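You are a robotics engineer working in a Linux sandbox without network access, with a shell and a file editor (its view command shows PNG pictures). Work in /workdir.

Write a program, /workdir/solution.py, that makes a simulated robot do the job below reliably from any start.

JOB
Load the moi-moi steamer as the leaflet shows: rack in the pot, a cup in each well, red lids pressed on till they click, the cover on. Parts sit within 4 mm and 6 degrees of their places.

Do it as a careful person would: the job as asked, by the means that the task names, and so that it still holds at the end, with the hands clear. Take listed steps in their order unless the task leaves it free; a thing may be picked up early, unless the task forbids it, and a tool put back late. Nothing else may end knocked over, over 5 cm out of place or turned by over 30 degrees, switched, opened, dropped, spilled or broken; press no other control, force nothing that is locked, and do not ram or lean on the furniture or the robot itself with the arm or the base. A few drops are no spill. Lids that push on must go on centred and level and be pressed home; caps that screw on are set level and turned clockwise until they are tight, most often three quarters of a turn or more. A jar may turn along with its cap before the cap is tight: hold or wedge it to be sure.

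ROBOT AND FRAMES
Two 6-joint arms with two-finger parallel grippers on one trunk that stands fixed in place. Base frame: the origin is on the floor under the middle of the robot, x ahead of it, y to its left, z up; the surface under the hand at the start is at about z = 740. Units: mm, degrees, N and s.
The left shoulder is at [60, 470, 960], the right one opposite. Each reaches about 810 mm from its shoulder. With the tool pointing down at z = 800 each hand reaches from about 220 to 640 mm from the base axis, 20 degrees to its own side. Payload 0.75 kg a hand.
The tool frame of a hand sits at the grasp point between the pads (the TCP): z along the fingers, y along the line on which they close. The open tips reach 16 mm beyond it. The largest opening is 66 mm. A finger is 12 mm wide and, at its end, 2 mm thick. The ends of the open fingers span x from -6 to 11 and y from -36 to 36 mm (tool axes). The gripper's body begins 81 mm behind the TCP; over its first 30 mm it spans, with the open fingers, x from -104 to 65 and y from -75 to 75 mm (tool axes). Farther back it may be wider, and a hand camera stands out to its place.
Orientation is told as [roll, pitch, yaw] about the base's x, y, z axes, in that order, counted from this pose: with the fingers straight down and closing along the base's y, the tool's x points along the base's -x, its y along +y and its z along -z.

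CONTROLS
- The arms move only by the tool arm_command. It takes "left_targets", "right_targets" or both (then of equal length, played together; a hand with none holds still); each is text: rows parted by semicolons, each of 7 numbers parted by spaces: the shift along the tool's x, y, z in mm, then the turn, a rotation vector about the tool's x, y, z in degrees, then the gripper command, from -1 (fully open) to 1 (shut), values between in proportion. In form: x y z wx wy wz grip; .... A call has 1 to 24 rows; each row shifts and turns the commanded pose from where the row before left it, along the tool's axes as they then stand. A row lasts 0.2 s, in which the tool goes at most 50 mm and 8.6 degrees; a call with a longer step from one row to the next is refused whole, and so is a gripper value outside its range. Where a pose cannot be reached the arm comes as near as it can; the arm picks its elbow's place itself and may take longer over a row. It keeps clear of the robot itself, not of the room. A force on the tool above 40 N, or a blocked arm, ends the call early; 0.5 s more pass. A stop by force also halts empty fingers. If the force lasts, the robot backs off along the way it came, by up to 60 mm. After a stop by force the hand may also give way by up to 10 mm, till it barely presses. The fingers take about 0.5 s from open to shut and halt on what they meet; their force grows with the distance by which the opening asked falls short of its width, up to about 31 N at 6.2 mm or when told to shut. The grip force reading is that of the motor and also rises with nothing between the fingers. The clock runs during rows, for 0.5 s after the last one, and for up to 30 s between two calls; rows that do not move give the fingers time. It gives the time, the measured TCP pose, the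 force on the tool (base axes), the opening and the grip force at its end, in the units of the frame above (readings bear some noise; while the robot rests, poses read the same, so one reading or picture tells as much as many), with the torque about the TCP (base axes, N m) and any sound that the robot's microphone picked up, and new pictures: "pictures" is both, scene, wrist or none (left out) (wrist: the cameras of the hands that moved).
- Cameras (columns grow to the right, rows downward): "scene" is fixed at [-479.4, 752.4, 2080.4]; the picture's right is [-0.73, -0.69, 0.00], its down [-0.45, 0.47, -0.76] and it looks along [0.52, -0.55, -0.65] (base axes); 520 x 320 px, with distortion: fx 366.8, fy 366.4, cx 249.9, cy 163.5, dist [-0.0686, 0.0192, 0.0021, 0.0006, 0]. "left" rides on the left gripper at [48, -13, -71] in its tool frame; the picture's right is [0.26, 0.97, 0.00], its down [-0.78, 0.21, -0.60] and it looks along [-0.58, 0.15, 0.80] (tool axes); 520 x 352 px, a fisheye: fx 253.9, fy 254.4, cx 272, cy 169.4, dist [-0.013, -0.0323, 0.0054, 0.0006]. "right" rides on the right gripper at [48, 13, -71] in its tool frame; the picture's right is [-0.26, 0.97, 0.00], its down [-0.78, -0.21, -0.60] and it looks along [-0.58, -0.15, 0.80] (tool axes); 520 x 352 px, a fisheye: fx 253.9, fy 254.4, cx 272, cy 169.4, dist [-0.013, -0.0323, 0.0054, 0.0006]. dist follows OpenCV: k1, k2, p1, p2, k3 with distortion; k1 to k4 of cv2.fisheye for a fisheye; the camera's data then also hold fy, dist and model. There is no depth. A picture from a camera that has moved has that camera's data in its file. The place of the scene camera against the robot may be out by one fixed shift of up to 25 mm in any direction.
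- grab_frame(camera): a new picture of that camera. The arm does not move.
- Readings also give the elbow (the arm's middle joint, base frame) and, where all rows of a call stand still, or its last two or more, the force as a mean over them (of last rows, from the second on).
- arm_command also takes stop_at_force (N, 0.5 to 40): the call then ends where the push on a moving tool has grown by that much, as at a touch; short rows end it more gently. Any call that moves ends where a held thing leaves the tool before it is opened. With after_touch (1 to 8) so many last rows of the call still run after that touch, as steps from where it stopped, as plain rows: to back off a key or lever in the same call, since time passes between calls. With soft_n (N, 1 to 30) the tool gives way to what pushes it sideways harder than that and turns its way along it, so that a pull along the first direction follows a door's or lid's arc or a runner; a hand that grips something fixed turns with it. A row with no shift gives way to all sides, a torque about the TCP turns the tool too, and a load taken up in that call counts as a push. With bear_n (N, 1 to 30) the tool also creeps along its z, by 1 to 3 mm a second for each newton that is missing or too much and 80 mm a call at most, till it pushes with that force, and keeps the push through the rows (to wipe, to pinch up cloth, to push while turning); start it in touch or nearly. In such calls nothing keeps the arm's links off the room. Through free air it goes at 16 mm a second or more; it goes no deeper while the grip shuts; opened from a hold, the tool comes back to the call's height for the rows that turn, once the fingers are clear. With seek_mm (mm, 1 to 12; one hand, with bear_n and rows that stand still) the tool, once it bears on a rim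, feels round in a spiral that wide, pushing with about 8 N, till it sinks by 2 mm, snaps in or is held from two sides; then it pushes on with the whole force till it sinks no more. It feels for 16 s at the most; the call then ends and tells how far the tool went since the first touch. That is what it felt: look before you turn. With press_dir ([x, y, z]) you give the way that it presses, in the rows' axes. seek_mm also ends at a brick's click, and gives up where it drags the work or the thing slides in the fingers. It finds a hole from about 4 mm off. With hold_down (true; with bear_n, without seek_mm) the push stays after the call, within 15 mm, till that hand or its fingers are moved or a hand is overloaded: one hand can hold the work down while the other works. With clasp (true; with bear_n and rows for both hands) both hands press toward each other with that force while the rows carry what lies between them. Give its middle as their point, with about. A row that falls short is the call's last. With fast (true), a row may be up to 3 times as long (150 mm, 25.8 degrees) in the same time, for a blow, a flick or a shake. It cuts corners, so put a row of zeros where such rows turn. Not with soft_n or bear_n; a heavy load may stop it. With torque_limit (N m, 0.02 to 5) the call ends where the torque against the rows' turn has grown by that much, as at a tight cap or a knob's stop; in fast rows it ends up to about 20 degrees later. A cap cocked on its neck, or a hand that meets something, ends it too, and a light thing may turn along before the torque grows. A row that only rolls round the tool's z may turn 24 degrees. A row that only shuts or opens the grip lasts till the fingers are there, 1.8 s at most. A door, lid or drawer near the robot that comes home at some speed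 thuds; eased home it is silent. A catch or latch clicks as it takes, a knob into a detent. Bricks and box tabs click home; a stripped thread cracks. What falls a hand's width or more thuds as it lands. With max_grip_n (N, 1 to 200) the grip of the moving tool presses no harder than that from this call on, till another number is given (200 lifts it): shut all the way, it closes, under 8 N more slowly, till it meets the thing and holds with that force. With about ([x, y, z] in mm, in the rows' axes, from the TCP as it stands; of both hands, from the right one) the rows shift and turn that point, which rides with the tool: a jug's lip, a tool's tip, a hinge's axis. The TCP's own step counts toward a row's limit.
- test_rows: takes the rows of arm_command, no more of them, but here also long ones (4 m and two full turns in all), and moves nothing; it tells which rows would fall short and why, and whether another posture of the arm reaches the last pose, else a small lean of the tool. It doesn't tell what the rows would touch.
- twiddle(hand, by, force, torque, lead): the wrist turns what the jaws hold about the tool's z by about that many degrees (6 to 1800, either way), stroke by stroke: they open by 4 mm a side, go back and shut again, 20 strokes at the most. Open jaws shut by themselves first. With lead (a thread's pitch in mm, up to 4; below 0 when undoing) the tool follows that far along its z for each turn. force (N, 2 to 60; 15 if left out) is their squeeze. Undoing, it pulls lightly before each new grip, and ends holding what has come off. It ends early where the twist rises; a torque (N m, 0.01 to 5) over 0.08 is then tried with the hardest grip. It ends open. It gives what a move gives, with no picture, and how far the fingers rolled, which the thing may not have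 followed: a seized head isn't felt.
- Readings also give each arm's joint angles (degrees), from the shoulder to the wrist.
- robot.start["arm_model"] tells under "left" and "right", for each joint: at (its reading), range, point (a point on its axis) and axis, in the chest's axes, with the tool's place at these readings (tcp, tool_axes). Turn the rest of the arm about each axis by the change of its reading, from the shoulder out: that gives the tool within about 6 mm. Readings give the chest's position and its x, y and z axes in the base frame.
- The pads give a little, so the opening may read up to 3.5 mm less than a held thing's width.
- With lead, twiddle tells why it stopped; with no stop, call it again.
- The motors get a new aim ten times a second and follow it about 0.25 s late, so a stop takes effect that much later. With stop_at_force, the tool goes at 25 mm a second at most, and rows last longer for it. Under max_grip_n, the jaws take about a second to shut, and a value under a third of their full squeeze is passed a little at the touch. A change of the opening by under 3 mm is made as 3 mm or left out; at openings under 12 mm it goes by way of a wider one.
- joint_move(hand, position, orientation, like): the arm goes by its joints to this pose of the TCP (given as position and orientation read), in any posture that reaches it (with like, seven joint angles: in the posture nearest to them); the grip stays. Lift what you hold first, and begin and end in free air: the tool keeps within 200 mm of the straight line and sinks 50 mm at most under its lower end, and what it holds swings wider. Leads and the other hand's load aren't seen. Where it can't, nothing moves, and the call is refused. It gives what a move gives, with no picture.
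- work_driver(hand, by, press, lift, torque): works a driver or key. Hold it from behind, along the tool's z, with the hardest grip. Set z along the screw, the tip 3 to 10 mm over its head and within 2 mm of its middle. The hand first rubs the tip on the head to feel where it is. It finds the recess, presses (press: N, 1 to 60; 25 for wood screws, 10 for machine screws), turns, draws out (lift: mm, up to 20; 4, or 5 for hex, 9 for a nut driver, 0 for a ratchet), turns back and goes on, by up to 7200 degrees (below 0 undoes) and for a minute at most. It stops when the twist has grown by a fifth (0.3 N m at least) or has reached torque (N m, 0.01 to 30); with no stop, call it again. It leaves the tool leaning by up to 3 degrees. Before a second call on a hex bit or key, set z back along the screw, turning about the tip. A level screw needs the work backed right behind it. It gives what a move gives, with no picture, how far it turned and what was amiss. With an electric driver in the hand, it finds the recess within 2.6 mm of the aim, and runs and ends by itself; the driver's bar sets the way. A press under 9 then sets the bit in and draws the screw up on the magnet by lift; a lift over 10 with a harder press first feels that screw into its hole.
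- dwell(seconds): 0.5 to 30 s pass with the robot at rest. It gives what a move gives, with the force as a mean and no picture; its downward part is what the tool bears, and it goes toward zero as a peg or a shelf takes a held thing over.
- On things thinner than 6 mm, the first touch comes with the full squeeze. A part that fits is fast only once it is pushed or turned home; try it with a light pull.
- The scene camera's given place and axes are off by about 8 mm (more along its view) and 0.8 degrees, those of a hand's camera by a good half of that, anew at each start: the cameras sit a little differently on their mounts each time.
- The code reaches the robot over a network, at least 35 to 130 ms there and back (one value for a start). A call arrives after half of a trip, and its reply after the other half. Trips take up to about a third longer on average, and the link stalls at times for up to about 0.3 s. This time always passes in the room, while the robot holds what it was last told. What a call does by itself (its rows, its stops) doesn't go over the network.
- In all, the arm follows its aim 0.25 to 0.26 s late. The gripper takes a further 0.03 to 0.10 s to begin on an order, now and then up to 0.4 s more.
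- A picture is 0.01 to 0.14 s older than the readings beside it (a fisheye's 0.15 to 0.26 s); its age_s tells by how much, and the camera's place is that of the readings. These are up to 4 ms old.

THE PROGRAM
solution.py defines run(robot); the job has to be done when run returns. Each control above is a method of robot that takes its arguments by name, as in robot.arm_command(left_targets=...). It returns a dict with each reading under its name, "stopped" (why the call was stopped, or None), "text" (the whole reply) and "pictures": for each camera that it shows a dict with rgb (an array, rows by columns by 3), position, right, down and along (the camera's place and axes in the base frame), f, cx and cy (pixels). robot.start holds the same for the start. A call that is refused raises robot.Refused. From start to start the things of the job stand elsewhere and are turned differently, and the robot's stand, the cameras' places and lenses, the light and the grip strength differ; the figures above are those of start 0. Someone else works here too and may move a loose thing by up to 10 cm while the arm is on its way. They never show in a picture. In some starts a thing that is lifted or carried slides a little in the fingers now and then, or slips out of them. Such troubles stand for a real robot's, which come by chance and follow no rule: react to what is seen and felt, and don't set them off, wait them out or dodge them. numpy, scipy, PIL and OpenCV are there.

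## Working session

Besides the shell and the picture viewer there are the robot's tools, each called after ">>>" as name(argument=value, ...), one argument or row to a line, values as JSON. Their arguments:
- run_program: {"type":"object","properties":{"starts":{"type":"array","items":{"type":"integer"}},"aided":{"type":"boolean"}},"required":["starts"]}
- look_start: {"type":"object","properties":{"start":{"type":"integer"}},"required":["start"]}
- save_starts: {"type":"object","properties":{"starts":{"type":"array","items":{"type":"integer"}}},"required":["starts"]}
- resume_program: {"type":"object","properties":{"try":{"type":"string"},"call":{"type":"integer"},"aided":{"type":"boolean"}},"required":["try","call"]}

Start 0 reads:
time_s: 0.0
left_position: [362.3, 317.3, 1081.8]
left_orientation: [0.5, 0.9, 0.0]
left_ft_force: [-0.3, 0.0, 0.8]
left_moment: [-0.02, 0.02, -0.01]
left_grip_width: 66.0
left_gripper_force: 0.0
left_joint angles: [26.8, -3.2, 0.0, 89.6, 0.0, 94.6, 26.8]
left_elbow: [98.0, 451.1, 1262.9]
right_position: [348.9, -39.4, 1003.5]
right_orientation: [-1.2, 0.9, 0.4]
right_ft_force: [-0.6, 0.2, 0.1]
right_moment: [0.02, -0.06, -0.01]
right_grip_width: 66.0
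right_gripper_force: 0.1
right_joint angles: [56.1, 36.4, 0.0, 46.5, 0.1, 98.5, 55.6]
right_elbow: [185.9, -281.9, 1166.1]
chest position: [-0.1, -0.1, 960.1]
chest axes: [[1.0, 0.0, 0.0], [0.0, 1.0, 0.0], [0.0, 0.0, 1.0]]
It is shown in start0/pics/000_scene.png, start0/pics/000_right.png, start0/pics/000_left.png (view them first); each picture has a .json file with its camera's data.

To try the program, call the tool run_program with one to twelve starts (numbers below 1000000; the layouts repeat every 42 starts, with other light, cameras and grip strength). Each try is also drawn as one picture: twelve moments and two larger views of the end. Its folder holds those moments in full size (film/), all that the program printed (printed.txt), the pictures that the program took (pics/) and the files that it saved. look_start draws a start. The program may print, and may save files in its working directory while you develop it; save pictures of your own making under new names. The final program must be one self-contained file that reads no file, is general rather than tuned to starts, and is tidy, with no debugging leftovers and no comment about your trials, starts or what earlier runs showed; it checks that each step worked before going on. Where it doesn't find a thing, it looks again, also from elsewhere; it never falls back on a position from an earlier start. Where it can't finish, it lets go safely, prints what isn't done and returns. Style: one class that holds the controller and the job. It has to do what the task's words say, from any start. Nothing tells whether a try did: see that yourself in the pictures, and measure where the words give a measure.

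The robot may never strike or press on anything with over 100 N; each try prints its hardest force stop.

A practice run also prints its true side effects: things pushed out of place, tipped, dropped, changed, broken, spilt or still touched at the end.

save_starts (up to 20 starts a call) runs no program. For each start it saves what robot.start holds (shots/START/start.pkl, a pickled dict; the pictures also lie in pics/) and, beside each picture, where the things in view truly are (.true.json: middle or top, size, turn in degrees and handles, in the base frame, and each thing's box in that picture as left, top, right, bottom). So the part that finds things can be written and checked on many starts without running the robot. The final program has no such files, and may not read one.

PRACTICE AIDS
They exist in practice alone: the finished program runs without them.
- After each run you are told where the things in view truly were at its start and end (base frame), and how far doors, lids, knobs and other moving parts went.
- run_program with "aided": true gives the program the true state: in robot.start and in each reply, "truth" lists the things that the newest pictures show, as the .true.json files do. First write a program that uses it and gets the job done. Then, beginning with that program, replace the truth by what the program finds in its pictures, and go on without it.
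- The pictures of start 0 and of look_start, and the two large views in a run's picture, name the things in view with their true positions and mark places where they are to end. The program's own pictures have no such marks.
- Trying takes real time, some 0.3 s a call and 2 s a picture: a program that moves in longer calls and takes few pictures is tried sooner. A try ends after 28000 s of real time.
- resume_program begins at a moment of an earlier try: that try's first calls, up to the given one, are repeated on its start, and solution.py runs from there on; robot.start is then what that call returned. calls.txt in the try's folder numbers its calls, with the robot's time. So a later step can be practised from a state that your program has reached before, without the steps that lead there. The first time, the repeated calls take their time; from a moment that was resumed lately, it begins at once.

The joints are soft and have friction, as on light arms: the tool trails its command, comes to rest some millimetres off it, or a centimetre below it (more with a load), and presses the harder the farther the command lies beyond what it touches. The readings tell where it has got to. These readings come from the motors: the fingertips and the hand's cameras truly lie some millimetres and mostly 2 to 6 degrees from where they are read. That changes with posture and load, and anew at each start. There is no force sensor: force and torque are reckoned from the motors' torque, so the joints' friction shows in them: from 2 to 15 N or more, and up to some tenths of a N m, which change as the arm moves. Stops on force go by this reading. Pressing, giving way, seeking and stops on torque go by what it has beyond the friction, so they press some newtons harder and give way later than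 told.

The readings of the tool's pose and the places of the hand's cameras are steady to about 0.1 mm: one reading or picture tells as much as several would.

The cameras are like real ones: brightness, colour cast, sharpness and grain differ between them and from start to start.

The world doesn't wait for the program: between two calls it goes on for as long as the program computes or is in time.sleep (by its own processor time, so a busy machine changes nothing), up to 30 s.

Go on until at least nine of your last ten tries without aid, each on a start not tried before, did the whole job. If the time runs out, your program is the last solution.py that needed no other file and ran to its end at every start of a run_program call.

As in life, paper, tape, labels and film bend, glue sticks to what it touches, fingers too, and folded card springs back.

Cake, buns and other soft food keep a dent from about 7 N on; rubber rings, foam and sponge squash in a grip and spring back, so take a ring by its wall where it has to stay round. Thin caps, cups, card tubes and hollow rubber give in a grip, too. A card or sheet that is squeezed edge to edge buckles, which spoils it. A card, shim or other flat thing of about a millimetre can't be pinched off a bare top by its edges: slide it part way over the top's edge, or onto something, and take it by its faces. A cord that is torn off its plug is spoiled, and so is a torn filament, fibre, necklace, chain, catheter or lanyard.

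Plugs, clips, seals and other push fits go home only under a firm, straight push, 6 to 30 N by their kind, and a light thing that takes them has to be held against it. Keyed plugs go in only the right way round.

```bash
cd /workdir; ls -laR . | head -60; cat start0/pics/*.json; nproc; free -g; python3 -c "import cv2, scipy, numpy; print(cv2.__version__, scipy.__version__, numpy.__version__)"
```

```text
.:
total 16
drwxr-xr-x  4 agent agent 4096 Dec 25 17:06 .
drwxr-xr-x 22 root  root  4096 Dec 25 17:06 ..
drwxr-xr-x  2 agent agent 4096 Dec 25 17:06 pics
drwxr-xr-x  3 agent agent 4096 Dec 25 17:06 start0

./pics:
total 8
drwxr-xr-x 2 agent agent 4096 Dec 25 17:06 .
drwxr-xr-x 4 agent agent 4096 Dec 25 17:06 ..

./start0:
total 12
drwxr-xr-x 3 agent agent 4096 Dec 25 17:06 .
drwxr-xr-x 4 agent agent 4096 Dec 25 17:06 ..
drwxr-xr-x 2 agent agent 4096 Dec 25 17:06 pics

./start0/pics:
total 756
drwxr-xr-x 2 agent agent   4096 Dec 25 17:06 .
drwxr-xr-x 3 agent agent   4096 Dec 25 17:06 ..
-rw-r--r-- 1 agent agent    269 Jan  1  1970 000_left.json
-rw-r--r-- 1 agent agent 272383 Jan  1  1970 000_left.png
-rw-r--r-- 1 agent agent    272 Jan  1  1970 000_right.json
-rw-r--r-- 1 agent agent 229047 Jan  1  1970 000_right.png
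-rw-r--r-- 1 agent agent    274 Jan  1  1970 000_scene.json
-rw-r--r-- 1 agent agent 249789 Jan  1  1970 000_scene.png
{"position": [314.4, 303.2, 1153.3], "right": [-0.2543, 0.967, 0.0122], "down": [0.786, 0.1992, 0.5852], "along": [0.5634, 0.1584, -0.8108], "f": 253.9, "cx": 272.0, "cy": 169.4, "fy": 254.4, "dist": [-0.013, -0.0323, 0.0054, 0.0006], "model": "fisheye", "age_s": 0.19}{"position": [301.7, -26.1, 1073.8], "right": [0.2498, 0.968, -0.0238], "down": [0.7862, -0.1885, 0.5886], "along": [0.5653, -0.1657, -0.8081], "f": 253.9, "cx": 272.0, "cy": 169.4, "fy": 254.4, "dist": [-0.013, -0.0323, 0.0054, 0.0006], "model": "fisheye", "age_s": 0.24}{"position": [-479.4, 752.4, 2080.4], "right": [-0.7251, -0.6886, 0.0], "down": [-0.4475, 0.4713, -0.76], "along": [0.5234, -0.5511, -0.6499], "f": 366.8, "cx": 249.9, "cy": 163.5, "fy": 366.4, "dist": [-0.0686, 0.0192, 0.0021, 0.0006, 0], "model": "radial", "age_s": 0.073}2
               total        used        free      shared  buff/cache   available
Mem:               3           0           3           0           0           3
Swap:              0           0           0
4.12.0 1.16.1 2.3.5
```

View /workdir/start0/pics/000_scene.png

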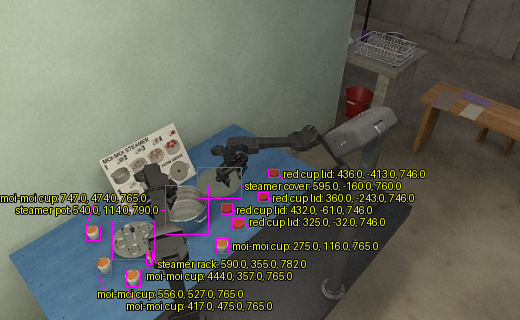

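View /workdir/start0/pics/000_right.png

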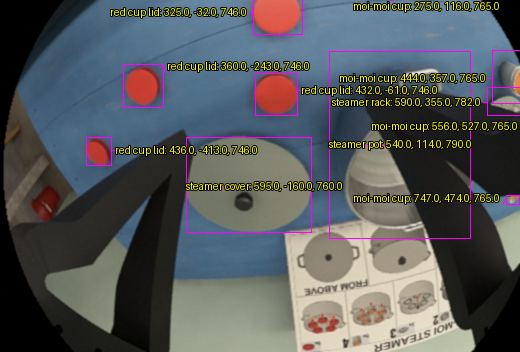

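View /workdir/start0/pics/000_left.png

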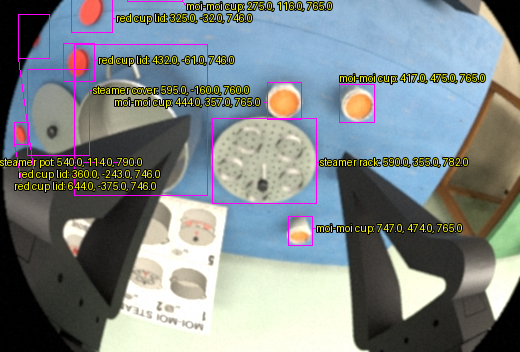

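>>> save_starts(
  starts=[0,1,2,3,4,5,6,7,8,9,10,11,12,13,14,15,16,17,18,19],
)

```text
shots/0: start.pkl, pics/000_scene.true.json, pics/000_right.true.json, pics/000_left.true.json
shots/1: start.pkl, pics/000_scene.true.json, pics/000_right.true.json, pics/000_left.true.json
shots/2: start.pkl, pics/000_scene.true.json, pics/000_right.true.json, pics/000_left.true.json
shots/3: start.pkl, pics/000_scene.true.json, pics/000_right.true.json, pics/000_left.true.json
shots/4: start.pkl, pics/000_scene.true.json, pics/000_right.true.json, pics/000_left.true.json
shots/5: start.pkl, pics/000_scene.true.json, pics/000_right.true.json, pics/000_left.true.json
shots/6: start.pkl, pics/000_scene.true.json, pics/000_right.true.json, pics/000_left.true.json
shots/7: start.pkl, pics/000_scene.true.json, pics/000_right.true.json, pics/000_left.true.json
shots/8: start.pkl, pics/000_scene.true.json, pics/000_right.true.json, pics/000_left.true.json
shots/9: start.pkl, pics/000_scene.true.json, pics/000_right.true.json, pics/000_left.true.json
shots/10: start.pkl, pics/000_scene.true.json, pics/000_right.true.json, pics/000_left.true.json
shots/11: start.pkl, pics/000_scene.true.json, pics/000_right.true.json, pics/000_left.true.json
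shots/12: start.pkl, pics/000_scene.true.json, pics/000_right.true.json, pics/000_left.true.json
shots/13: start.pkl, pics/000_scene.true.json, pics/000_right.true.json, pics/000_left.true.json
shots/14: start.pkl, pics/000_scene.true.json, pics/000_right.true.json, pics/000_left.true.json
shots/15: start.pkl, pics/000_scene.true.json, pics/000_right.true.json, pics/000_left.true.json
shots/16: start.pkl, pics/000_scene.true.json, pics/000_right.true.json, pics/000_left.true.json
shots/17: start.pkl, pics/000_scene.true.json, pics/000_right.true.json, pics/000_left.true.json
shots/18: start.pkl, pics/000_scene.true.json, pics/000_right.true.json, pics/000_left.true.json
shots/19: start.pkl, pics/000_scene.true.json, pics/000_right.true.json, pics/000_left.true.json
```

>>> save_starts(
  starts=[20,21,22,23,24,25,26,27,28,29,30,31,32,33,34,35,36,37,38,39],
)

```text
shots/20: start.pkl, pics/000_scene.true.json, pics/000_right.true.json, pics/000_left.true.json
shots/21: start.pkl, pics/000_scene.true.json, pics/000_right.true.json, pics/000_left.true.json
shots/22: start.pkl, pics/000_scene.true.json, pics/000_right.true.json, pics/000_left.true.json
shots/23: start.pkl, pics/000_scene.true.json, pics/000_right.true.json, pics/000_left.true.json
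shots/24: start.pkl, pics/000_scene.true.json, pics/000_right.true.json, pics/000_left.true.json
shots/25: start.pkl, pics/000_scene.true.json, pics/000_right.true.json, pics/000_left.true.json
shots/26: start.pkl, pics/000_scene.true.json, pics/000_right.true.json, pics/000_left.true.json
shots/27: start.pkl, pics/000_scene.true.json, pics/000_right.true.json, pics/000_left.true.json
shots/28: start.pkl, pics/000_scene.true.json, pics/000_right.true.json, pics/000_left.true.json
shots/29: start.pkl, pics/000_scene.true.json, pics/000_right.true.json, pics/000_left.true.json
shots/30: start.pkl, pics/000_scene.true.json, pics/000_right.true.json, pics/000_left.true.json
shots/31: start.pkl, pics/000_scene.true.json, pics/000_right.true.json, pics/000_left.true.json
shots/32: start.pkl, pics/000_scene.true.json, pics/000_right.true.json, pics/000_left.true.json
shots/33: start.pkl, pics/000_scene.true.json, pics/000_right.true.json, pics/000_left.true.json
shots/34: start.pkl, pics/000_scene.true.json, pics/000_right.true.json, pics/000_left.true.json
shots/35: start.pkl, pics/000_scene.true.json, pics/000_right.true.json, pics/000_left.true.json
shots/36: start.pkl, pics/000_scene.true.json, pics/000_right.true.json, pics/000_left.true.json
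shots/37: start.pkl, pics/000_scene.true.json, pics/000_right.true.json, pics/000_left.true.json
shots/38: start.pkl, pics/000_scene.true.json, pics/000_right.true.json, pics/000_left.true.json
shots/39: start.pkl, pics/000_scene.true.json, pics/000_right.true.json, pics/000_left.true.json
```

```bash
cd /workdir; ls -R shots/0; cat shots/0/pics/000_scene.true.json; echo; python3 -c "
import pickle
s=pickle.load(open('shots/0/start.pkl','rb'))
for k,v in s.items():
    if k=='pictures':
        for c,p in v.items(): print(c,{kk:(vv if kk!='rgb' else vv.shape) for kk,vv in p.items()})
    else: print(k,repr(v))
"
```

```text
shots/0:
pics
start.pkl

shots/0/pics:
000_left.json
000_left.png
000_left.true.json
000_right.json
000_right.png
000_right.true.json
000_scene.json
000_scene.png
000_scene.true.json
{"time_s": 0.0, "things": [{"name": "steamer pot", "centre": [540.0, 114.0, 790.0], "size": [289.0, 224.0, 100.0], "yaw": 4.0, "tilt": 0, "foot_top_z": [740.0, 840.0], "box": [165, 185, 208, 234]}, {"name": "steamer rack", "centre": [590.0, 355.0, 782.0], "size": [204.0, 204.0, 84.0], "yaw": -90.0, "tilt": 0, "foot_top_z": [740.0, 824.0], "box": [112, 221, 154, 259]}, {"name": "moi-moi cup", "centre": [275.0, 116.0, 765.0], "size": [54.0, 54.0, 50.0], "yaw": -120.0, "tilt": 0, "foot_top_z": [740.0, 790.0], "box": [216, 238, 228, 253]}, {"name": "moi-moi cup", "centre": [556.0, 527.0, 765.0], "size": [54.0, 54.0, 50.0], "yaw": -143.0, "tilt": 0, "foot_top_z": [740.0, 790.0], "box": [97, 257, 111, 273]}, {"name": "moi-moi cup", "centre": [444.0, 357.0, 765.0], "size": [54.0, 54.0, 50.0], "yaw": 86.0, "tilt": 0, "foot_top_z": [740.0, 790.0], "box": [146, 251, 152, 264]}, {"name": "moi-moi cup", "centre": [747.0, 474.0, 765.0], "size": [54.0, 54.0, 50.0], "yaw": 74.0, "tilt":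 0, "foot_top_z": [740.0, 790.0], "box": [86, 225, 100, 240]}, {"name": "moi-moi cup", "centre": [417.0, 475.0, 765.0], "size": [54.0, 54.0, 50.0], "yaw": -103.0, "tilt": 0, "foot_top_z": [740.0, 790.0], "box": [126, 269, 140, 286]}, {"name": "steamer cover", "centre": [595.0, -160.0, 760.0], "size": [230.0, 230.0, 41.0], "yaw": -90.0, "tilt": 0, "foot_top_z": [740.0, 781.0], "box": [197, 167, 241, 198]}, {"name": "red cup lid", "centre": [432.0, -61.0, 746.0], "size": [56.0, 56.0, 12.0], "yaw": -89.0, "tilt": 0, "foot_top_z": [740.0, 752.0], "box": [221, 203, 232, 214]}, {"name": "red cup lid", "centre": [325.0, -32.0, 746.0], "size": [56.0, 56.0, 12.0], "yaw": 121.0, "tilt": 0, "foot_top_z": [740.0, 752.0], "box": [232, 218, 245, 229]}, {"name": "red cup lid", "centre": [360.0, -243.0, 746.0], "size": [56.0, 56.0, 12.0], "yaw": -108.0, "tilt": 0, "foot_top_z": [740.0, 752.0], "box": [258, 192, 268, 201]}, {"name": "red cup lid", "centre": [644.0, -375.0, 746.0], "size": [56.0, 56.0, 12.0], "yaw": 33.0, "tilt": 0, "foot_top_z": [740.0, 752.0]}, {"name": "red cup lid", "centre": [436.0, -413.0, 746.0], "size": [56.0, 56.0, 12.0], "yaw": 103.0, "tilt": 0, "foot_top_z": [740.0, 752.0], "box": [268, 169, 279, 177]}]}
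stopped None
text 'time_s: 0.0\nleft_position: [362.3, 317.3, 1081.8]\nleft_orientation: [0.5, 0.9, 0.0]\nleft_ft_force: [-0.3, 0.0, 0.8]\nleft_moment: [-0.02, 0.02, -0.01]\nleft_grip_width: 66.0\nleft_gripper_force: 0.0\nleft_joint angles: [26.8, -3.2, 0.0, 89.6, 0.0, 94.6, 26.8]\nleft_elbow: [98.0, 451.1, 1262.9]\nright_position: [348.9, -39.4, 1003.5]\nright_orientation: [-1.2, 0.9, 0.4]\nright_ft_force: [-0.6, 0.2, 0.1]\nright_moment: [0.02, -0.06, -0.01]\nright_grip_width: 66.0\nright_gripper_force: 0.1\nright_joint angles: [56.1, 36.4, 0.0, 46.5, 0.1, 98.5, 55.6]\nright_elbow: [185.9, -281.9, 1166.1]\nchest position: [-0.1, -0.1, 960.1]\nchest axes: [[1.0, 0.0, 0.0], [0.0, 1.0, 0.0], [0.0, 0.0, 1.0]]'
time_s 0.0
left_position [362.3, 317.3, 1081.8]
left_orientation [0.5, 0.9, 0.0]
left_ft_force [-0.3, 0.0, 0.8]
left_moment [-0.02, 0.02, -0.01]
left_grip_width 66.0
left_gripper_force 0.0
left_joint angles [26.8, -3.2, 0.0, 89.6, 0.0, 94.6, 26.8]
left_elbow [98.0, 451.1, 1262.9]
right_position [348.9, -39.4, 1003.5]
right_orientation [-1.2, 0.9, 0.4]
right_ft_force [-0.6, 0.2, 0.1]
right_moment [0.02, -0.06, -0.01]
right_grip_width 66.0
right_gripper_force 0.1
right_joint angles [56.1, 36.4, 0.0, 46.5, 0.1, 98.5, 55.6]
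right_elbow [185.9, -281.9, 1166.1]
chest position [-0.1, -0.1, 960.1]
chest axes [[1.0, 0.0, 0.0], [0.0, 1.0, 0.0], [0.0, 0.0, 1.0]]
scene {'position': array([-479.4,  752.4, 2080.4]), 'right': array([-0.7251, -0.6886,  0.    ]), 'down': array([-0.4475,  0.4713, -0.76  ]), 'along': array([ 0.5234, -0.5511, -0.6499]), 'f': 366.8, 'cx': 249.9, 'cy': 163.5, 'fy': 366.4, 'dist': array([-0.0686,  0.0192,  0.0021,  0.0006,  0.    ]), 'model': 'radial', 'age_s': 0.073, 'rgb': (320, 520, 3)}
right {'position': array([ 301.7,  -26.1, 1073.8]), 'right': array([ 0.2498,  0.968 , -0.0238]), 'down': array([ 0.7862, -0.1885,  0.5886]), 'along': array([ 0.5653, -0.1657, -0.8081]), 'f': 253.9, 'cx': 272.0, 'cy': 169.4, 'fy': 254.4, 'dist': array([-0.013 , -0.0323,  0.0054,  0.0006]), 'model': 'fisheye', 'age_s': 0.24, 'rgb': (352, 520, 3)}
left {'position': array([ 314.4,  303.2, 1153.3]), 'right': array([-0.2543,  0.967 ,  0.0122]), 'down': array([0.786 , 0.1992, 0.5852]), 'along': array([ 0.5634,  0.1584, -0.8108]), 'f': 253.9, 'cx': 272.0, 'cy': 169.4, 'fy': 254.4, 'dist': array([-0.013 , -0.0323,  0.0054,  0.0006]), 'model': 'fisheye', 'age_s': 0.19, 'rgb': (352, 520, 3)}
arm_model {'left': {'at': [26.82, -3.17, 0.0, 89.62, 0.02, 94.61, 26.76], 'range': [[-175.0, 175.0], [-104.0, 70.0], [0.0, 0.0], [2.0, 178.0], [-175.0, 175.0], [-105.0, 126.0], [-175.0, 175.0]], 'point': [[60.0, 470.0, -48.0], [60.0, 470.0, 0.0], [60.0, 470.0, 0.0], [98.3, 450.7, 302.8], [276.4, 360.6, 315.2], [365.5, 315.6, 321.4], [363.7, 316.4, 216.7]], 'axis': [[0.0, 0.0, -1.0], [0.4512, 0.8924, 0.0], [0.0, 0.0, 0.0], [0.4512, 0.8924, 0.0], [-0.8907, 0.4503, -0.0619], [0.4512, 0.8924, -0.0004], [0.0168, -0.008, 0.9998]], 'slides': [False, False, False, False, False, False, False], 'tcp': [362.2, 317.2, 121.7],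 'tool_axes': [[-0.9999, 0.0003, 0.016], [0.0004, 1.0, 0.008], [-0.016, 0.008, -0.9998]]}, 'right': {'at': [56.11, 36.39, 0.0, 46.55, 0.1, 98.54, 55.64], 'range': [[-175.0, 175.0], [-104.0, 70.0], [0.0, 0.0], [2.0, 178.0], [-175.0, 175.0], [-105.0, 126.0], [-175.0, 175.0]], 'point': [[60.0, -470.0, -48.1], [60.0, -470.0, 0.0], [60.0, -470.0, 0.0], [186.0, -282.5, 206.2], [296.6, -117.7, 230.8], [352.0, -35.3, 243.1], [350.3, -37.5, 138.4]], 'axis': [[0.0, 0.0, 1.0], [-0.8301, 0.5576, 0.0], [0.0, 0.0, 0.0], [-0.8301, 0.5576, 0.0], [0.5534, 0.8238, 0.1231], [-0.8302, 0.5574, 0.0017], [-0.0157, -0.0203, -0.9997]], 'slides': [False, False, False, False, False, False, False], 'tcp': [348.9, -39.4, 43.4], 'tool_axes': [[-0.9999, -0.0075, 0.0151], [-0.0078, 0.9998, -0.0202], [-0.0149, -0.0203, -0.9997]]}}
```

```bash
cd /workdir; mkdir -p tools view; cat > tools/mont.py <<'E'
import sys, cv2, numpy as np
def mont(files, out, cols=3, scale=1.0, rot=False):
    ims=[]
    for f in files:
        im=cv2.imread(f) if isinstance(f,str) else f
        if rot: im=im[::-1,::-1].copy()
        im=cv2.resize(im,None,fx=scale,fy=scale,interpolation=cv2.INTER_CUBIC)
        if isinstance(f,str): cv2.putText(im,f[-32:],(4,14),0,0.45,(0,255,255),1)
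        ims.append(im)
    h=max(i.shape[0] for i in ims); w=max(i.shape[1] for i in ims)
    rows=(len(ims)+cols-1)//cols
    M=np.zeros((rows*h,cols*w,3),np.uint8)
    for k,im in enumerate(ims):
        M[k//cols*h:k//cols*h+im.shape[0],k%cols*w:k%cols*w+im.shape[1]]=im
    cv2.imwrite(out,M)
if __name__=='__main__':
    mont(sys.argv[4:],sys.argv[1],int(sys.argv[2]),float(sys.argv[3]))
E
python3 tools/mont.py view/a.png 3 1 shots/{0,1,2,3}/pics/000_{scene,left,right}.png
python3 - <<'E'
import json,pickle,glob
for s in range(40):
    T={}
    for c in ['scene','left','right']:
        for t in json.load(open(f'shots/{s}/pics/000_{c}.true.json'))['things']:
            T[(t['name'],tuple(t['centre']))]=t
    st=pickle.load(open(f'shots/{s}/start.pkl','rb'))
    def f(n): return ' '.join('(%d,%d)'%tuple(t['centre'][:2])+(' y%d'%t['yaw'] if 'steamer' in n else '') for k,t in T.items() if k[0]==n)
    pot=[t for k,t in T.items() if k[0]=='steamer pot'][0]
    print(s,'pot',f('steamer pot'),pot['size'],pot['foot_top_z'],'rack',f('steamer rack'),'cover',f('steamer cover'))
    print('    cups',f('moi-moi cup'),'lids',f('red cup lid'), set(k[0] for k in T)-{'steamer pot','steamer rack','steamer cover','moi-moi cup','red cup lid'})
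E
```

```text
0 pot (540,114) y4 [289.0, 224.0, 100.0] [740.0, 840.0] rack (590,355) y-90 cover (595,-160) y-90
    cups (275,116) (556,527) (444,357) (747,474) (417,475) lids (432,-61) (325,-32) (360,-243) (644,-375) (436,-413) set()
1 pot (600,100) y0 [289.0, 224.0, 100.0] [740.0, 840.0] rack (631,375) y-97 cover (617,-178) y-99
    cups (398,-53) (384,247) (670,599) (429,415) (378,334) lids (391,148) (408,-201) (630,-465) (708,-378) (338,-297) set()
2 pot (551,3) y-5 [289.0, 224.0, 100.0] [740.0, 840.0] rack (590,255) y-90 cover (553,-263) y-94
    cups (417,243) (300,152) (479,485) (299,290) (562,409) lids (363,-305) (339,-393) (290,12) (312,-482) (449,-441) set()
3 pot (550,150) y0 [289.0, 224.0, 100.0] [740.0, 840.0] rack (596,401) y-88 cover (573,-117) y-81
    cups (440,301) (318,354) (412,684) (416,582) (400,378) lids (322,242) (369,-20) (369,-156) (385,-335) (541,-337) set()
4 pot (555,-3) y-4 [289.0, 224.0, 100.0] [740.0, 840.0] rack (592,301) y-91 cover (544,-288) y-89
    cups (305,2) (327,366) (343,234) (489,490) (749,494) lids (318,-104) (317,-213) (217,-200) (309,-401) (740,-433) set()
5 pot (550,0) y0 [289.0, 224.0, 100.0] [740.0, 840.0] rack (597,239) y-88 cover (588,-249) y-87
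    cups (346,233) (531,404) (351,33) (430,295) (611,513) lids (381,-175) (293,-409) (393,-508) (390,-340) (589,-454) set()
6 pot (550,50) y0 [289.0, 224.0, 100.0] [740.0, 840.0] rack (561,340) y-89 cover (577,-219) y-84
    cups (347,83) (239,387) (343,544) (271,285) (501,516) lids (397,-323) (395,-136) (696,-392) (392,-438) (636,-514) set()
7 pot (554,62) y-2 [289.0, 224.0, 100.0] [740.0, 840.0] rack (547,329) y-88 cover (568,-213) y-89
    cups (349,70) (388,265) (380,399) (451,579) (605,508) lids (305,-17) (308,-153) (313,-251) (339,-403) (702,-414) set()
8 pot (550,50) y0 [289.0, 224.0, 100.0] [740.0, 840.0] rack (611,312) y-92 cover (595,-210) y-90
    cups (347,84) (315,513) (334,209) (496,490) (362,368) lids (340,-26) (599,-448) (427,-269) (288,-133) (261,-242) set()
9 pot (613,64) y-1 [289.0, 224.0, 100.0] [740.0, 840.0] rack (630,304) y-93 cover (634,-257) y-92
    cups (355,220) (372,38) (442,369) (307,403) (600,484) lids (336,-69) (463,-181) (364,-329) (453,-311) (699,-475) set()
10 pot (538,-45) y1 [289.0, 224.0, 100.0] [740.0, 840.0] rack (596,192) y-89 cover (567,-309) y-83
    cups (331,257) (269,164) (410,340) (565,378) (523,503) lids (302,-98) (370,-499) (297,-199) (368,-361) (513,-539) set()
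11 pot (559,15) y2 [289.0, 224.0, 100.0] [740.0, 840.0] rack (590,255) y-90 cover (565,-303) y-88
    cups (331,326) (441,176) (339,173) (395,494) (728,421) lids (334,-43) (375,-362) (616,-510) (388,-267) (308,-465) set()
12 pot (600,-50) y0 [289.0, 224.0, 100.0] [740.0, 840.0] rack (766,354) y-9 cover (617,-317) y-93
    cups (422,271) (342,-31) (602,264) (490,137) (313,104) lids (667,154) (361,-233) (417,-442) (667,-512) (450,-209) set()
13 pot (616,68) y0 [289.0, 224.0, 100.0] [740.0, 840.0] rack (640,305) y-90 cover (645,-210) y-90
    cups (414,183) (378,353) (620,568) (728,467) (470,396) lids (385,-2) (445,-120) (402,-266) (526,-398) (682,-388) set()
14 pot (554,51) y1 [289.0, 224.0, 100.0] [740.0, 840.0] rack (581,303) y-98 cover (588,-227) y-92
    cups (413,240) (227,217) (296,311) (425,476) (649,497) lids (309,192) (536,-400) (383,-398) (370,-198) (329,-305) set()
15 pot (600,88) y-2 [289.0, 224.0, 100.0] [740.0, 840.0] rack (591,391) y-93 cover (628,-195) y-98
    cups (407,439) (355,194) (266,203) (421,570) (604,620) lids (370,39) (386,-156) (378,-272) (430,-364) (555,-419) set()
16 pot (560,72) y-1 [289.0, 224.0, 100.0] [740.0, 840.0] rack (590,305) y-90 cover (567,-215) y-84
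    cups (364,263) (429,347) (388,476) (660,507) (531,551) lids (344,134) (237,-106) (386,-222) (377,-410) (673,-396) set()
17 pot (611,-48) y-2 [289.0, 224.0, 100.0] [740.0, 840.0] rack (640,205) y-90 cover (641,-318) y-91
    cups (415,-122) (356,230) (328,387) (626,445) (463,221) lids (405,8) (453,-246) (459,-365) (720,-568) (461,-511) set()
18 pot (551,143) y1 [289.0, 224.0, 100.0] [740.0, 840.0] rack (592,387) y-92 cover (563,-121) y6
    cups (438,304) (329,528) (347,181) (637,562) (432,598) lids (358,28) (367,-333) (325,-92) (264,-210) (477,-353) set()
19 pot (558,57) y1 [289.0, 224.0, 100.0] [740.0, 840.0] rack (580,304) y-90 cover (571,-250) y-90
    cups (344,-51) (229,215) (597,516) (356,416) (461,556) lids (347,235) (303,-170) (252,-341) (366,-315) (448,-422) set()
20 pot (610,48) y2 [289.0, 224.0, 100.0] [740.0, 840.0] rack (654,287) y-92 cover (622,-223) y-95
    cups (359,58) (454,316) (551,507) (358,166) (681,465) lids (334,-63) (438,-119) (600,-445) (490,-415) (404,-248) set()
21 pot (564,141) y0 [289.0, 224.0, 100.0] [740.0, 840.0] rack (597,397) y-89 cover (569,-122) y-91
    cups (343,269) (266,360) (382,395) (464,578) (560,564) lids (307,175) (344,81) (720,-330) (360,-116) (520,-394) set()
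22 pot (547,56) y1 [289.0, 224.0, 100.0] [740.0, 840.0] rack (590,305) y-90 cover (591,-220) y-91
    cups (418,428) (647,484) (325,375) (239,159) (564,603) lids (334,127) (592,-486) (347,-231) (322,-64) (491,-395) set()
23 pot (600,100) y0 [289.0, 224.0, 100.0] [740.0, 840.0] rack (736,370) y-120 cover (645,-160) y-90
    cups (532,299) (482,402) (355,465) (545,490) (333,294) lids (485,-67) (390,68) (334,-21) (443,-184) (470,-319) set()
24 pot (550,50) y0 [289.0, 224.0, 100.0] [740.0, 840.0] rack (606,294) y-92 cover (592,-231) y-92
    cups (316,332) (307,95) (505,485) (444,317) (652,448) lids (334,1) (330,-117) (357,-379) (400,-274) (510,-436) set()
25 pot (550,150) y0 [289.0, 224.0, 100.0] [740.0, 840.0] rack (693,557) y40 cover (595,-110) y-90
    cups (330,409) (493,437) (474,590) (550,322) (367,320) lids (430,-40) (300,13) (305,216) (673,-303) (420,-317) set()
26 pot (609,41) y0 [289.0, 224.0, 100.0] [740.0, 840.0] rack (589,280) y1 cover (645,-210) y-90
    cups (369,389) (335,193) (774,459) (475,447) (457,539) lids (369,-118) (452,-210) (369,10) (419,-472) (624,-460) set()
27 pot (558,54) y0 [289.0, 224.0, 100.0] [740.0, 840.0] rack (593,304) y-89 cover (590,-208) y-90
    cups (348,150) (326,-39) (343,329) (413,437) (564,564) lids (413,-354) (422,-174) (379,-260) (429,-472) set()
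28 pot (556,63) y2 [289.0, 224.0, 100.0] [740.0, 840.0] rack (593,319) y-82 cover (584,-197) y-93
    cups (426,366) (242,180) (345,283) (318,418) (510,516) lids (360,-117) (334,-26) (416,-496) (393,-277) (330,-443) set()
29 pot (552,38) y1 [289.0, 224.0, 100.0] [740.0, 840.0] rack (575,326) y-90 cover (570,-225) y-94
    cups (298,229) (316,43) (416,515) (289,361) (509,521) lids (338,-106) (335,-197) (250,-198) (312,-376) (409,-489) set()
30 pot (560,63) y1 [289.0, 224.0, 100.0] [740.0, 840.0] rack (580,310) y-84 cover (553,-215) y-109
    cups (246,191) (372,247) (279,306) (324,450) (479,550) lids (355,137) (229,-171) (362,-293) (265,-85) (536,-455) set()
31 pot (546,146) y0 [289.0, 224.0, 100.0] [740.0, 840.0] rack (597,385) y-95 cover (580,-132) y-91
    cups (321,186) (393,359) (621,574) (425,631) (301,383) lids (388,-83) (462,-329) (314,65) (242,-153) (581,-330) set()
32 pot (558,40) y1 [289.0, 224.0, 100.0] [740.0, 840.0] rack (583,284) y-84 cover (595,-210) y-90
    cups (312,232) (346,94) (417,328) (401,487) (631,483) lids (323,-7) (347,-218) (364,-371) (461,-378) (440,-483) set()
33 pot (612,-83) y0 [289.0, 224.0, 100.0] [740.0, 840.0] rack (640,155) y-90 cover (629,-359) y-92
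    cups (378,289) (371,-62) (505,352) (758,326) (596,399) lids (420,-332) (302,-379) (670,-545) (345,-226) (424,-506) set()
34 pot (552,107) y2 [289.0, 224.0, 100.0] [740.0, 840.0] rack (573,356) y-92 cover (564,-166) y-82
    cups (252,311) (297,152) (547,529) (460,505) (379,503) lids (341,41) (354,-266) (375,-87) (387,-358) (564,-343) set()
35 pot (546,-54) y1 [289.0, 224.0, 100.0] [740.0, 840.0] rack (719,293) y127 cover (580,-316) y-95
    cups (325,25) (331,154) (317,242) (520,178) (366,401) lids (300,-307) (317,-189) (381,-332) (367,-537) (626,-529) set()
36 pot (550,-50) y0 [289.0, 224.0, 100.0] [740.0, 840.0] rack (597,216) y-86 cover (686,-448) y19
    cups (304,-2) (320,167) (291,306) (440,347) (549,424) lids (511,-205) (243,-348) (440,-314) (389,-583) (365,-213) set()
37 pot (539,105) y-2 [289.0, 224.0, 100.0] [740.0, 840.0] rack (596,346) y-92 cover (595,-160) y-90
    cups (747,533) (377,490) (309,188) (550,540) (364,388) lids (307,-48) (318,75) (326,-162) (340,-288) (625,-386) set()
38 pot (559,47) y-5 [289.0, 224.0, 100.0] [740.0, 840.0] rack (558,297) y-87 cover (595,-210) y-90
    cups (299,75) (461,451) (380,342) (626,514) (383,478) lids (326,-34) (262,-134) (367,-184) (401,-348) (454,-448) set()
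39 pot (560,52) y2 [289.0, 224.0, 100.0] [740.0, 840.0] rack (578,315) y-83 cover (581,-234) y-92
    cups (342,-37) (250,392) (251,220) (488,501) (665,545) lids (401,286) (279,-147) (264,-247) (389,-452) (719,-417) set()
```

View /workdir/view/a.png

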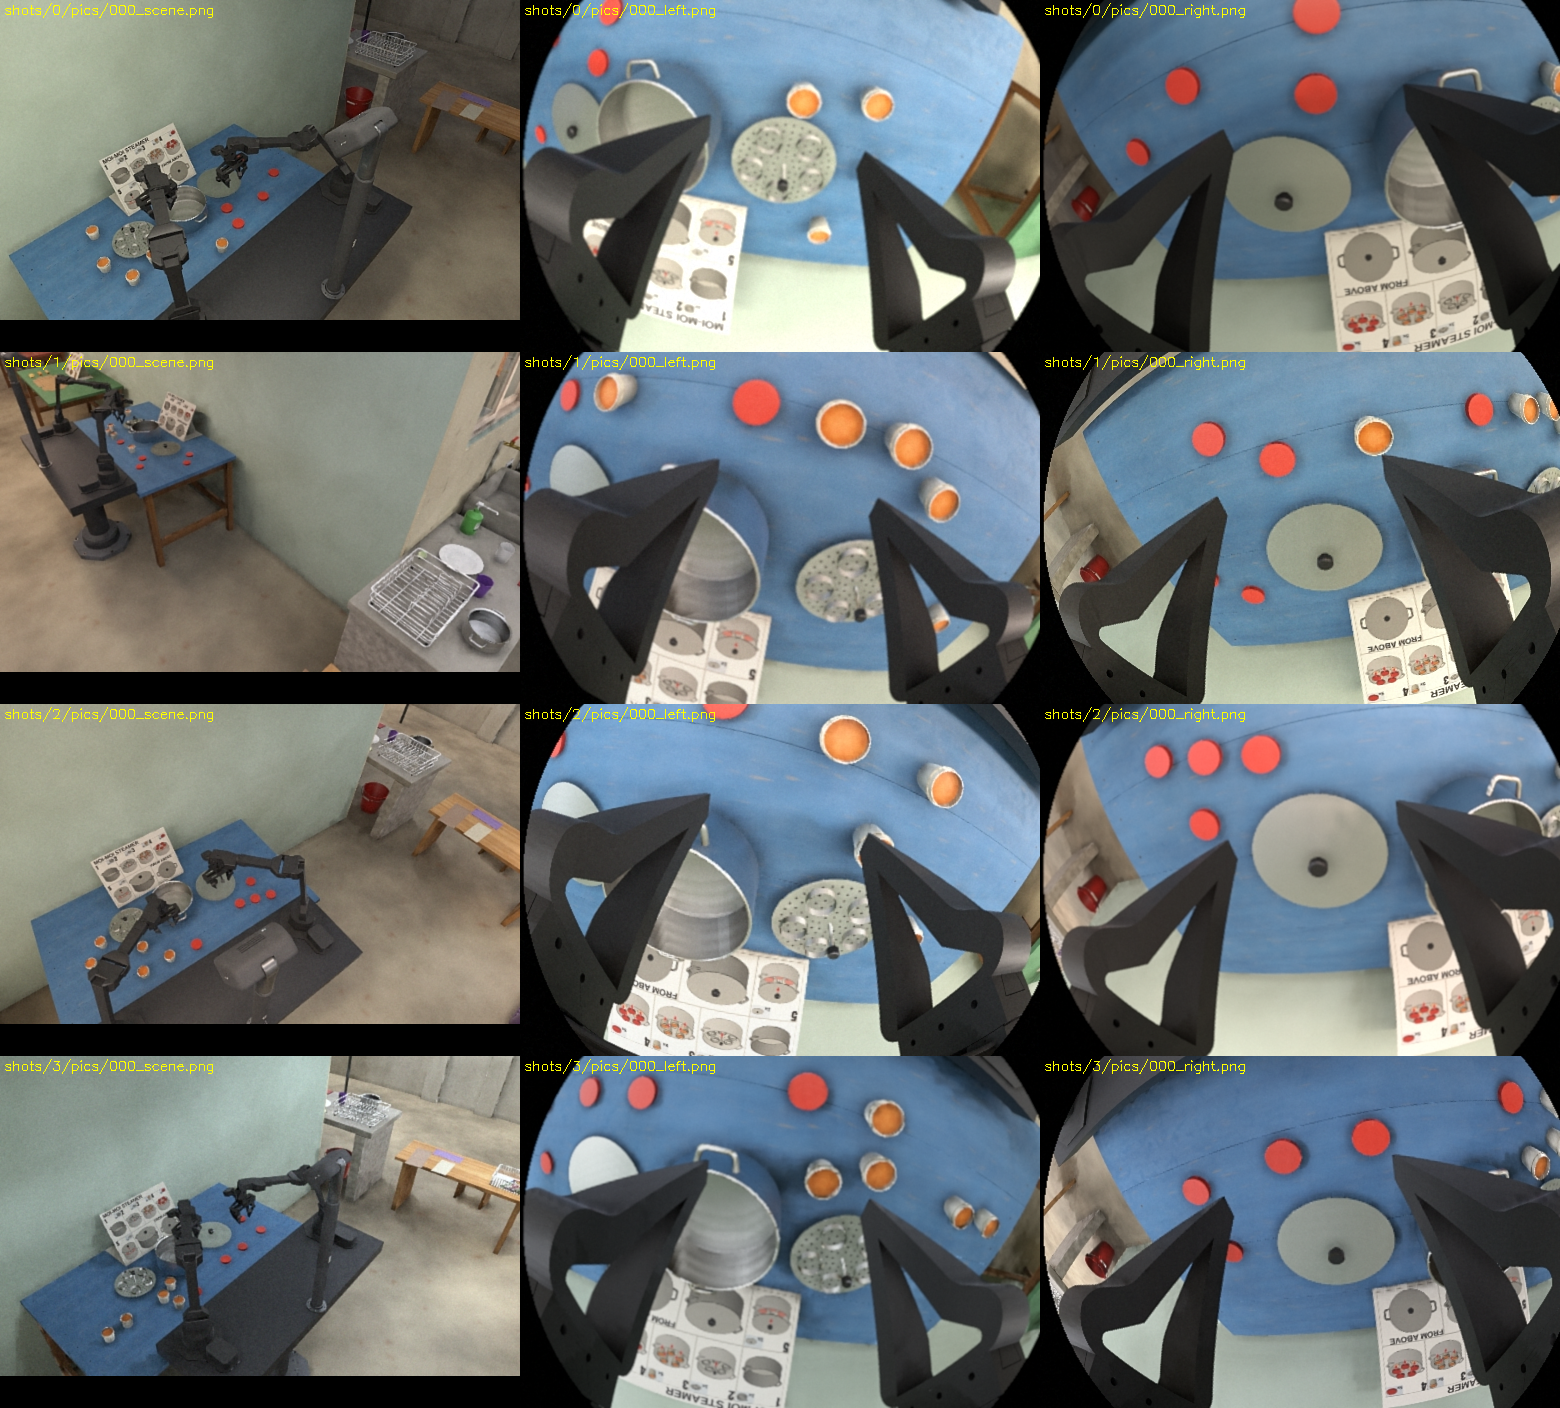

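```bash
cd /workdir; cat > tools/base.py <<'E'
import numpy as np, pickle, cv2
from scipy.spatial.transform import Rotation as Rot
R0=np.diag([-1.,1.,-1.])
def rmat(rpy): return Rot.from_euler('xyz',rpy,degrees=True).as_matrix()@R0
def rpy(R): return Rot.from_matrix(R@R0).as_euler('xyz',degrees=True)
class B:
    def __init__(s,robot):
        s.r=robot; s.last=robot.start; s.cmd={}; s.grip={'left':-1,'right':-1}; s.n=0
        for h in('left','right'): s.cmd[h]=s.pose(h)
    def pose(s,h): return np.array(s.last[h+'_position'],float),rmat(s.last[h+'_orientation'])
    def rows(s,h,p,R,step=40,rs=8,grip=None,still=0):
        p0,Ra=s.cmd[h]; p=np.array(p,float)
        if grip is not None: s.grip[h]=grip
        rv=Rot.from_matrix(Ra.T@R).as_rotvec()
        n=max(1,int(np.ceil(max(np.linalg.norm(p-p0)/step,np.degrees(np.linalg.norm(rv))/rs))))
        out=[]; Rc=Ra
        for i in range(n):
            d=Rc.T@(p-p0)/n
            out.append('%.3f %.3f %.3f %.4f %.4f %.4f %.3f'%(*d,*np.degrees(rv/n),s.grip[h]))
            Rc=Rc@Rot.from_rotvec(rv/n).as_matrix()
        out+=['0 0 0 0 0 0 %.3f'%s.grip[h]]*still
        return out
    def go(s,h,p,R=None,step=40,grip=None,still=0,pictures=None,**kw):
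        if R is None: R=s.cmd[h][1]
        elif np.shape(R)==(3,): R=rmat(R)
        rows=s.rows(h,p,R,step,grip=grip,still=still)
        while rows:
            c,rows=rows[:24],rows[24:]
            k=dict(kw)
            if pictures and not rows: k['pictures']=pictures
            s.last=s.r.arm_command(**{h+'_targets':';'.join(c)},**k)
            if s.last['stopped']: print('STOP',s.last['stopped']); break
        s.cmd[h]=(np.array(p,float),R)
        q,Q=s.pose(h)
        print(h,'cmd',np.round(p,1),np.round(rpy(R),1),'err',np.round(q-p,1),np.round(np.degrees(Rot.from_matrix(Q@R.T).as_rotvec()),1),'F',s.last[h+'_ft_force'],'w',s.last[h+'_grip_width'],s.last[h+'_gripper_force'],'t',s.last['time_s'])
        return s.last
    def snap(s,h,name=None):
        r=s.r.grab_frame(camera=h)
        s.n+=1
        pickle.dump({'r':r,'last':{k:v for k,v in s.last.items() if k!='pictures'}},open('snap_%03d_%s.pkl'%(s.n,name or h),'wb'))
        return r
E
cat tools/base.py > solution.py; cat >> solution.py <<'E'
def run(robot):
    b=B(robot)
    print(robot.start.get('truth'))
    r=b.go('left',[560,200,1000],[0,-25,-15]); print(r['text'])
    r=b.snap('left'); print(r.keys(), r['text'])
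    b.go('left',[620,170,960],[0,-30,-15]); b.snap('left')
    b.go('left',[590,355,950],[0,0,0]); b.snap('left')
    b.go('left',[560,355,880],[0,0,0]); b.snap('left')
    b.go('left',[590,355,880],[0,25,0]); b.snap('left')
    b.go('left',[420,355,850],[0,-10,0]); b.snap('left')
    b.go('left',[417,475,850],[0,0,0]); b.snap('left')
    b.go('left',[417,475,810],[0,0,0]); b.snap('left')
    b.go('left',[417,475,950],[0,0,0])
    b.go('left',[540,114,950],[0,0,-30]); b.snap('left')
    b.go('left',[540,114,900],[0,0,-30]); b.snap('left')
    b.go('left',[450,350,1000],[0,0,0])
    b.go('right',[360,-243,850],[0,0,0]); b.snap('right')
    b.go('right',[360,-243,790],[0,0,0]); b.snap('right')
    b.go('right',[280,-243,780],[0,-20,0]); b.snap('right')
    b.go('right',[430,-160,830],[0,-20,0]); b.snap('right')
    b.go('right',[595,-160,850],[0,0,0]); b.snap('right')
    b.go('right',[595,-160,810],[0,0,0]); b.snap('right')
E
```

```text
(no output)
```

>>> run_program(
  starts=[0],
  aided=true,
)

```text
start 0: the program ran to its end; ended at 26 s after 34 calls; force stops 0; side effects: none; picture: runs/003_start0/film.png
truly, at the start (base frame, mm): steamer pot middle [540.0, 114.0, 790.0], turned 4.0 degrees; steamer rack middle [590.0, 355.0, 782.0], turned -90.0 degrees; moi-moi cup middle [275.0, 116.0, 765.0], turned -120.0 degrees; moi-moi cup middle [556.0, 527.0, 765.0], turned -143.0 degrees; moi-moi cup middle [444.0, 357.0, 765.0], turned 86.0 degrees; moi-moi cup middle [747.0, 474.0, 765.0], turned 74.0 degrees; moi-moi cup middle [417.0, 475.0, 765.0], turned -103.0 degrees; steamer cover middle [595.0, -160.0, 760.0], turned -90.0 degrees; red cup lid middle [432.0, -61.0, 746.0], turned -89.0 degrees; red cup lid middle [325.0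, -32.0, 746.0], turned 121.0 degrees; red cup lid middle [360.0, -243.0, 746.0], turned -108.0 degrees; red cup lid middle [644.0, -375.0, 746.0], turned 33.0 degrees; red cup lid middle [436.0, -413.0, 746.0], turned 103.0 degrees
truly, at the end (base frame, mm): steamer pot middle [540.0, 114.0, 790.0], turned 4.0 degrees; steamer rack middle [590.0, 355.0, 782.0], turned -90.0 degrees; moi-moi cup middle [275.0, 116.0, 765.0], turned -120.0 degrees; moi-moi cup middle [556.0, 527.0, 765.0], turned -143.0 degrees; moi-moi cup middle [444.0, 357.0, 765.0], turned 86.0 degrees; moi-moi cup middle [747.0, 474.0, 765.0], turned 74.0 degrees; moi-moi cup middle [417.0, 475.0, 765.0], turned -103.0 degrees; steamer cover middle [595.0, -160.0, 760.0], turned -90.0 degrees; red cup lid middle [432.0, -61.0, 746.0], turned -89.0 degrees; red cup lid middle [325.0, -32.0, 746.0], turned 121.0 degrees; red cup lid middle [360.0, -243.0, 746.0], turned -108.0 degrees; red cup lid middle [644.0, -375.0, 746.0], turned 33.0 degrees; red cup lid middle [436.0, -413.0, 746.0], turned 103.0 degrees; leaflet middle [829.0, 88.0, 873.0], turned -90.0 degrees
_elbow: [221.1, 376.1, 1203.0]
right_position: [348.6, -39.2, 1003.5]
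right_orientation: [-1.1, 1.0, 0.4]
right_ft_force: [-0.6, 1.0, 1.1]
right_moment: [-0.06, -0.02, -0.06]
right_grip_width: 66.0
right_gripper_force: 0.1
right_joint angles: [56.1, 36.4, 0.0, 46.5, 0.2, 98.5, 55.6]
right_elbow: [185.9, -281.9, 1166.1]
left joints allow a turn about the tool's z of: [190.0, -150.0]
chest position: [-0.1, -0.1, 960.1]
chest axes: [[1.0, 0.0, 0.0], [0.0, 1.0, 0.0], [0.0, 0.0, 1.0]]
dict_keys(['stopped', 'text', 'taken', 'truth', 'pictures']) taken
left cmd [620 170 960] [ -0. -30. -15.] err [-3.5  4.  -4.6] [ 0.5  1.  -0.1] F [-10.4, 6.4, -1.3] w 66.0 0.1 t 3.0
left cmd [590 355 950] [0. 0. 0.] err [-0.7  0.  -1.3] [-0.   0.4  0.4] F [-14.5, 1.8, -3.3] w 66.0 0.0 t 4.5
left cmd [560 355 880] [0. 0. 0.] err [ 0.3  0.9 -8. ] [ 0.1  1.4 -0.1] F [12.0, -2.0, -1.7] w 66.0 0.2 t 5.5
left cmd [590 355 880] [ 0. 25.  0.] err [-8.3 -4.  -4.9] [-0.  -7.  -0.2] F [8.1, -2.1, -0.8] w 66.0 0.0 t 6.9
left cmd [420 355 850] [  0. -10.   0.] err [ -2.5   0.3 -22.8] [ 0.1 -6.3  0.2] F [4.8, -1.2, -1.8] w 66.0 0.0 t 8.9
left cmd [417 475 850] [0. 0. 0.] err [ -8.   -4.5 -20.8] [-0.6 -7.1 -0.1] F [-6.4, 0.0, 0.8] w 66.0 0.1 t 10.2
left cmd [417 475 810] [0. 0. 0.] err [ -2.7  -3.9 -19.2] [-0.5 -6.8 -0.3] F [-4.7, -0.8, 1.8] w 66.0 0.0 t 11.1
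left cmd [417 475 950] [0. 0. 0.] err [-20.9  -4.  -29.1] [-0.5 -6.1 -0.7] F [-1.0, 0.1, -3.5] w 66.0 0.2 t 12.4
left cmd [540 114 950] [  0.   0. -30.] err [-18.9   2.2  -9. ] [ 0.5 -6.6  0.5] F [-11.7, 9.3, -3.3] w 66.0 0.1 t 15.0
left cmd [540 114 900] [  0.   0. -30.] err [-12.1  -3.3  -2. ] [ 0.1 -7.4 -0.2] F [1.7, -0.9, 2.5] w 66.0 0.0 t 16.0
left cmd [ 450  350 1000] [0. 0. 0.] err [-20.9  -1.9 -20. ] [-0.  -7.  -0.5] F [7.2, -2.2, 0.6] w 66.0 0.0 t 18.0
right cmd [ 360 -243  850] [0. 0. 0.] err [-0.7  3.1 -2.1] [ 0.2  0.2 -0. ] F [6.5, 5.7, -1.7] w 66.0 0.1 t 19.9
right cmd [ 360 -243  790] [0. 0. 0.] err [2.2 5.6 6.4] [ 1.  -0.8  0. ] F [0.8, 1.5, 1.8] w 66.0 0.0 t 20.9
right cmd [ 280 -243  780] [  0. -20.   0.] err [3.6 1.4 0.4] [ 0.5 -0.2 -0.6] F [3.2, 3.8, -3.9] w 66.0 0.0 t 22.2
right cmd [ 430 -160  830] [  0. -20.   0.] err [-3.9  0.6  1.4] [ 0.6 -0.1  0. ] F [-5.1, -6.1, 1.0] w 66.0 0.0 t 23.9
right cmd [ 595 -160  850] [0. 0. 0.] err [-18.    2.9  -0.8] [ 0.3 -1.6 -0.1] F [-6.0, -3.8, 1.9] w 66.0 0.1 t 25.6
right cmd [ 595 -160  810] [0. 0. 0.] err [-17.5   3.4  -5.7] [ 0.1 -1.3  0. ] F [7.7, 4.9, -1.4] w 66.0 0.0 t 26.4
```

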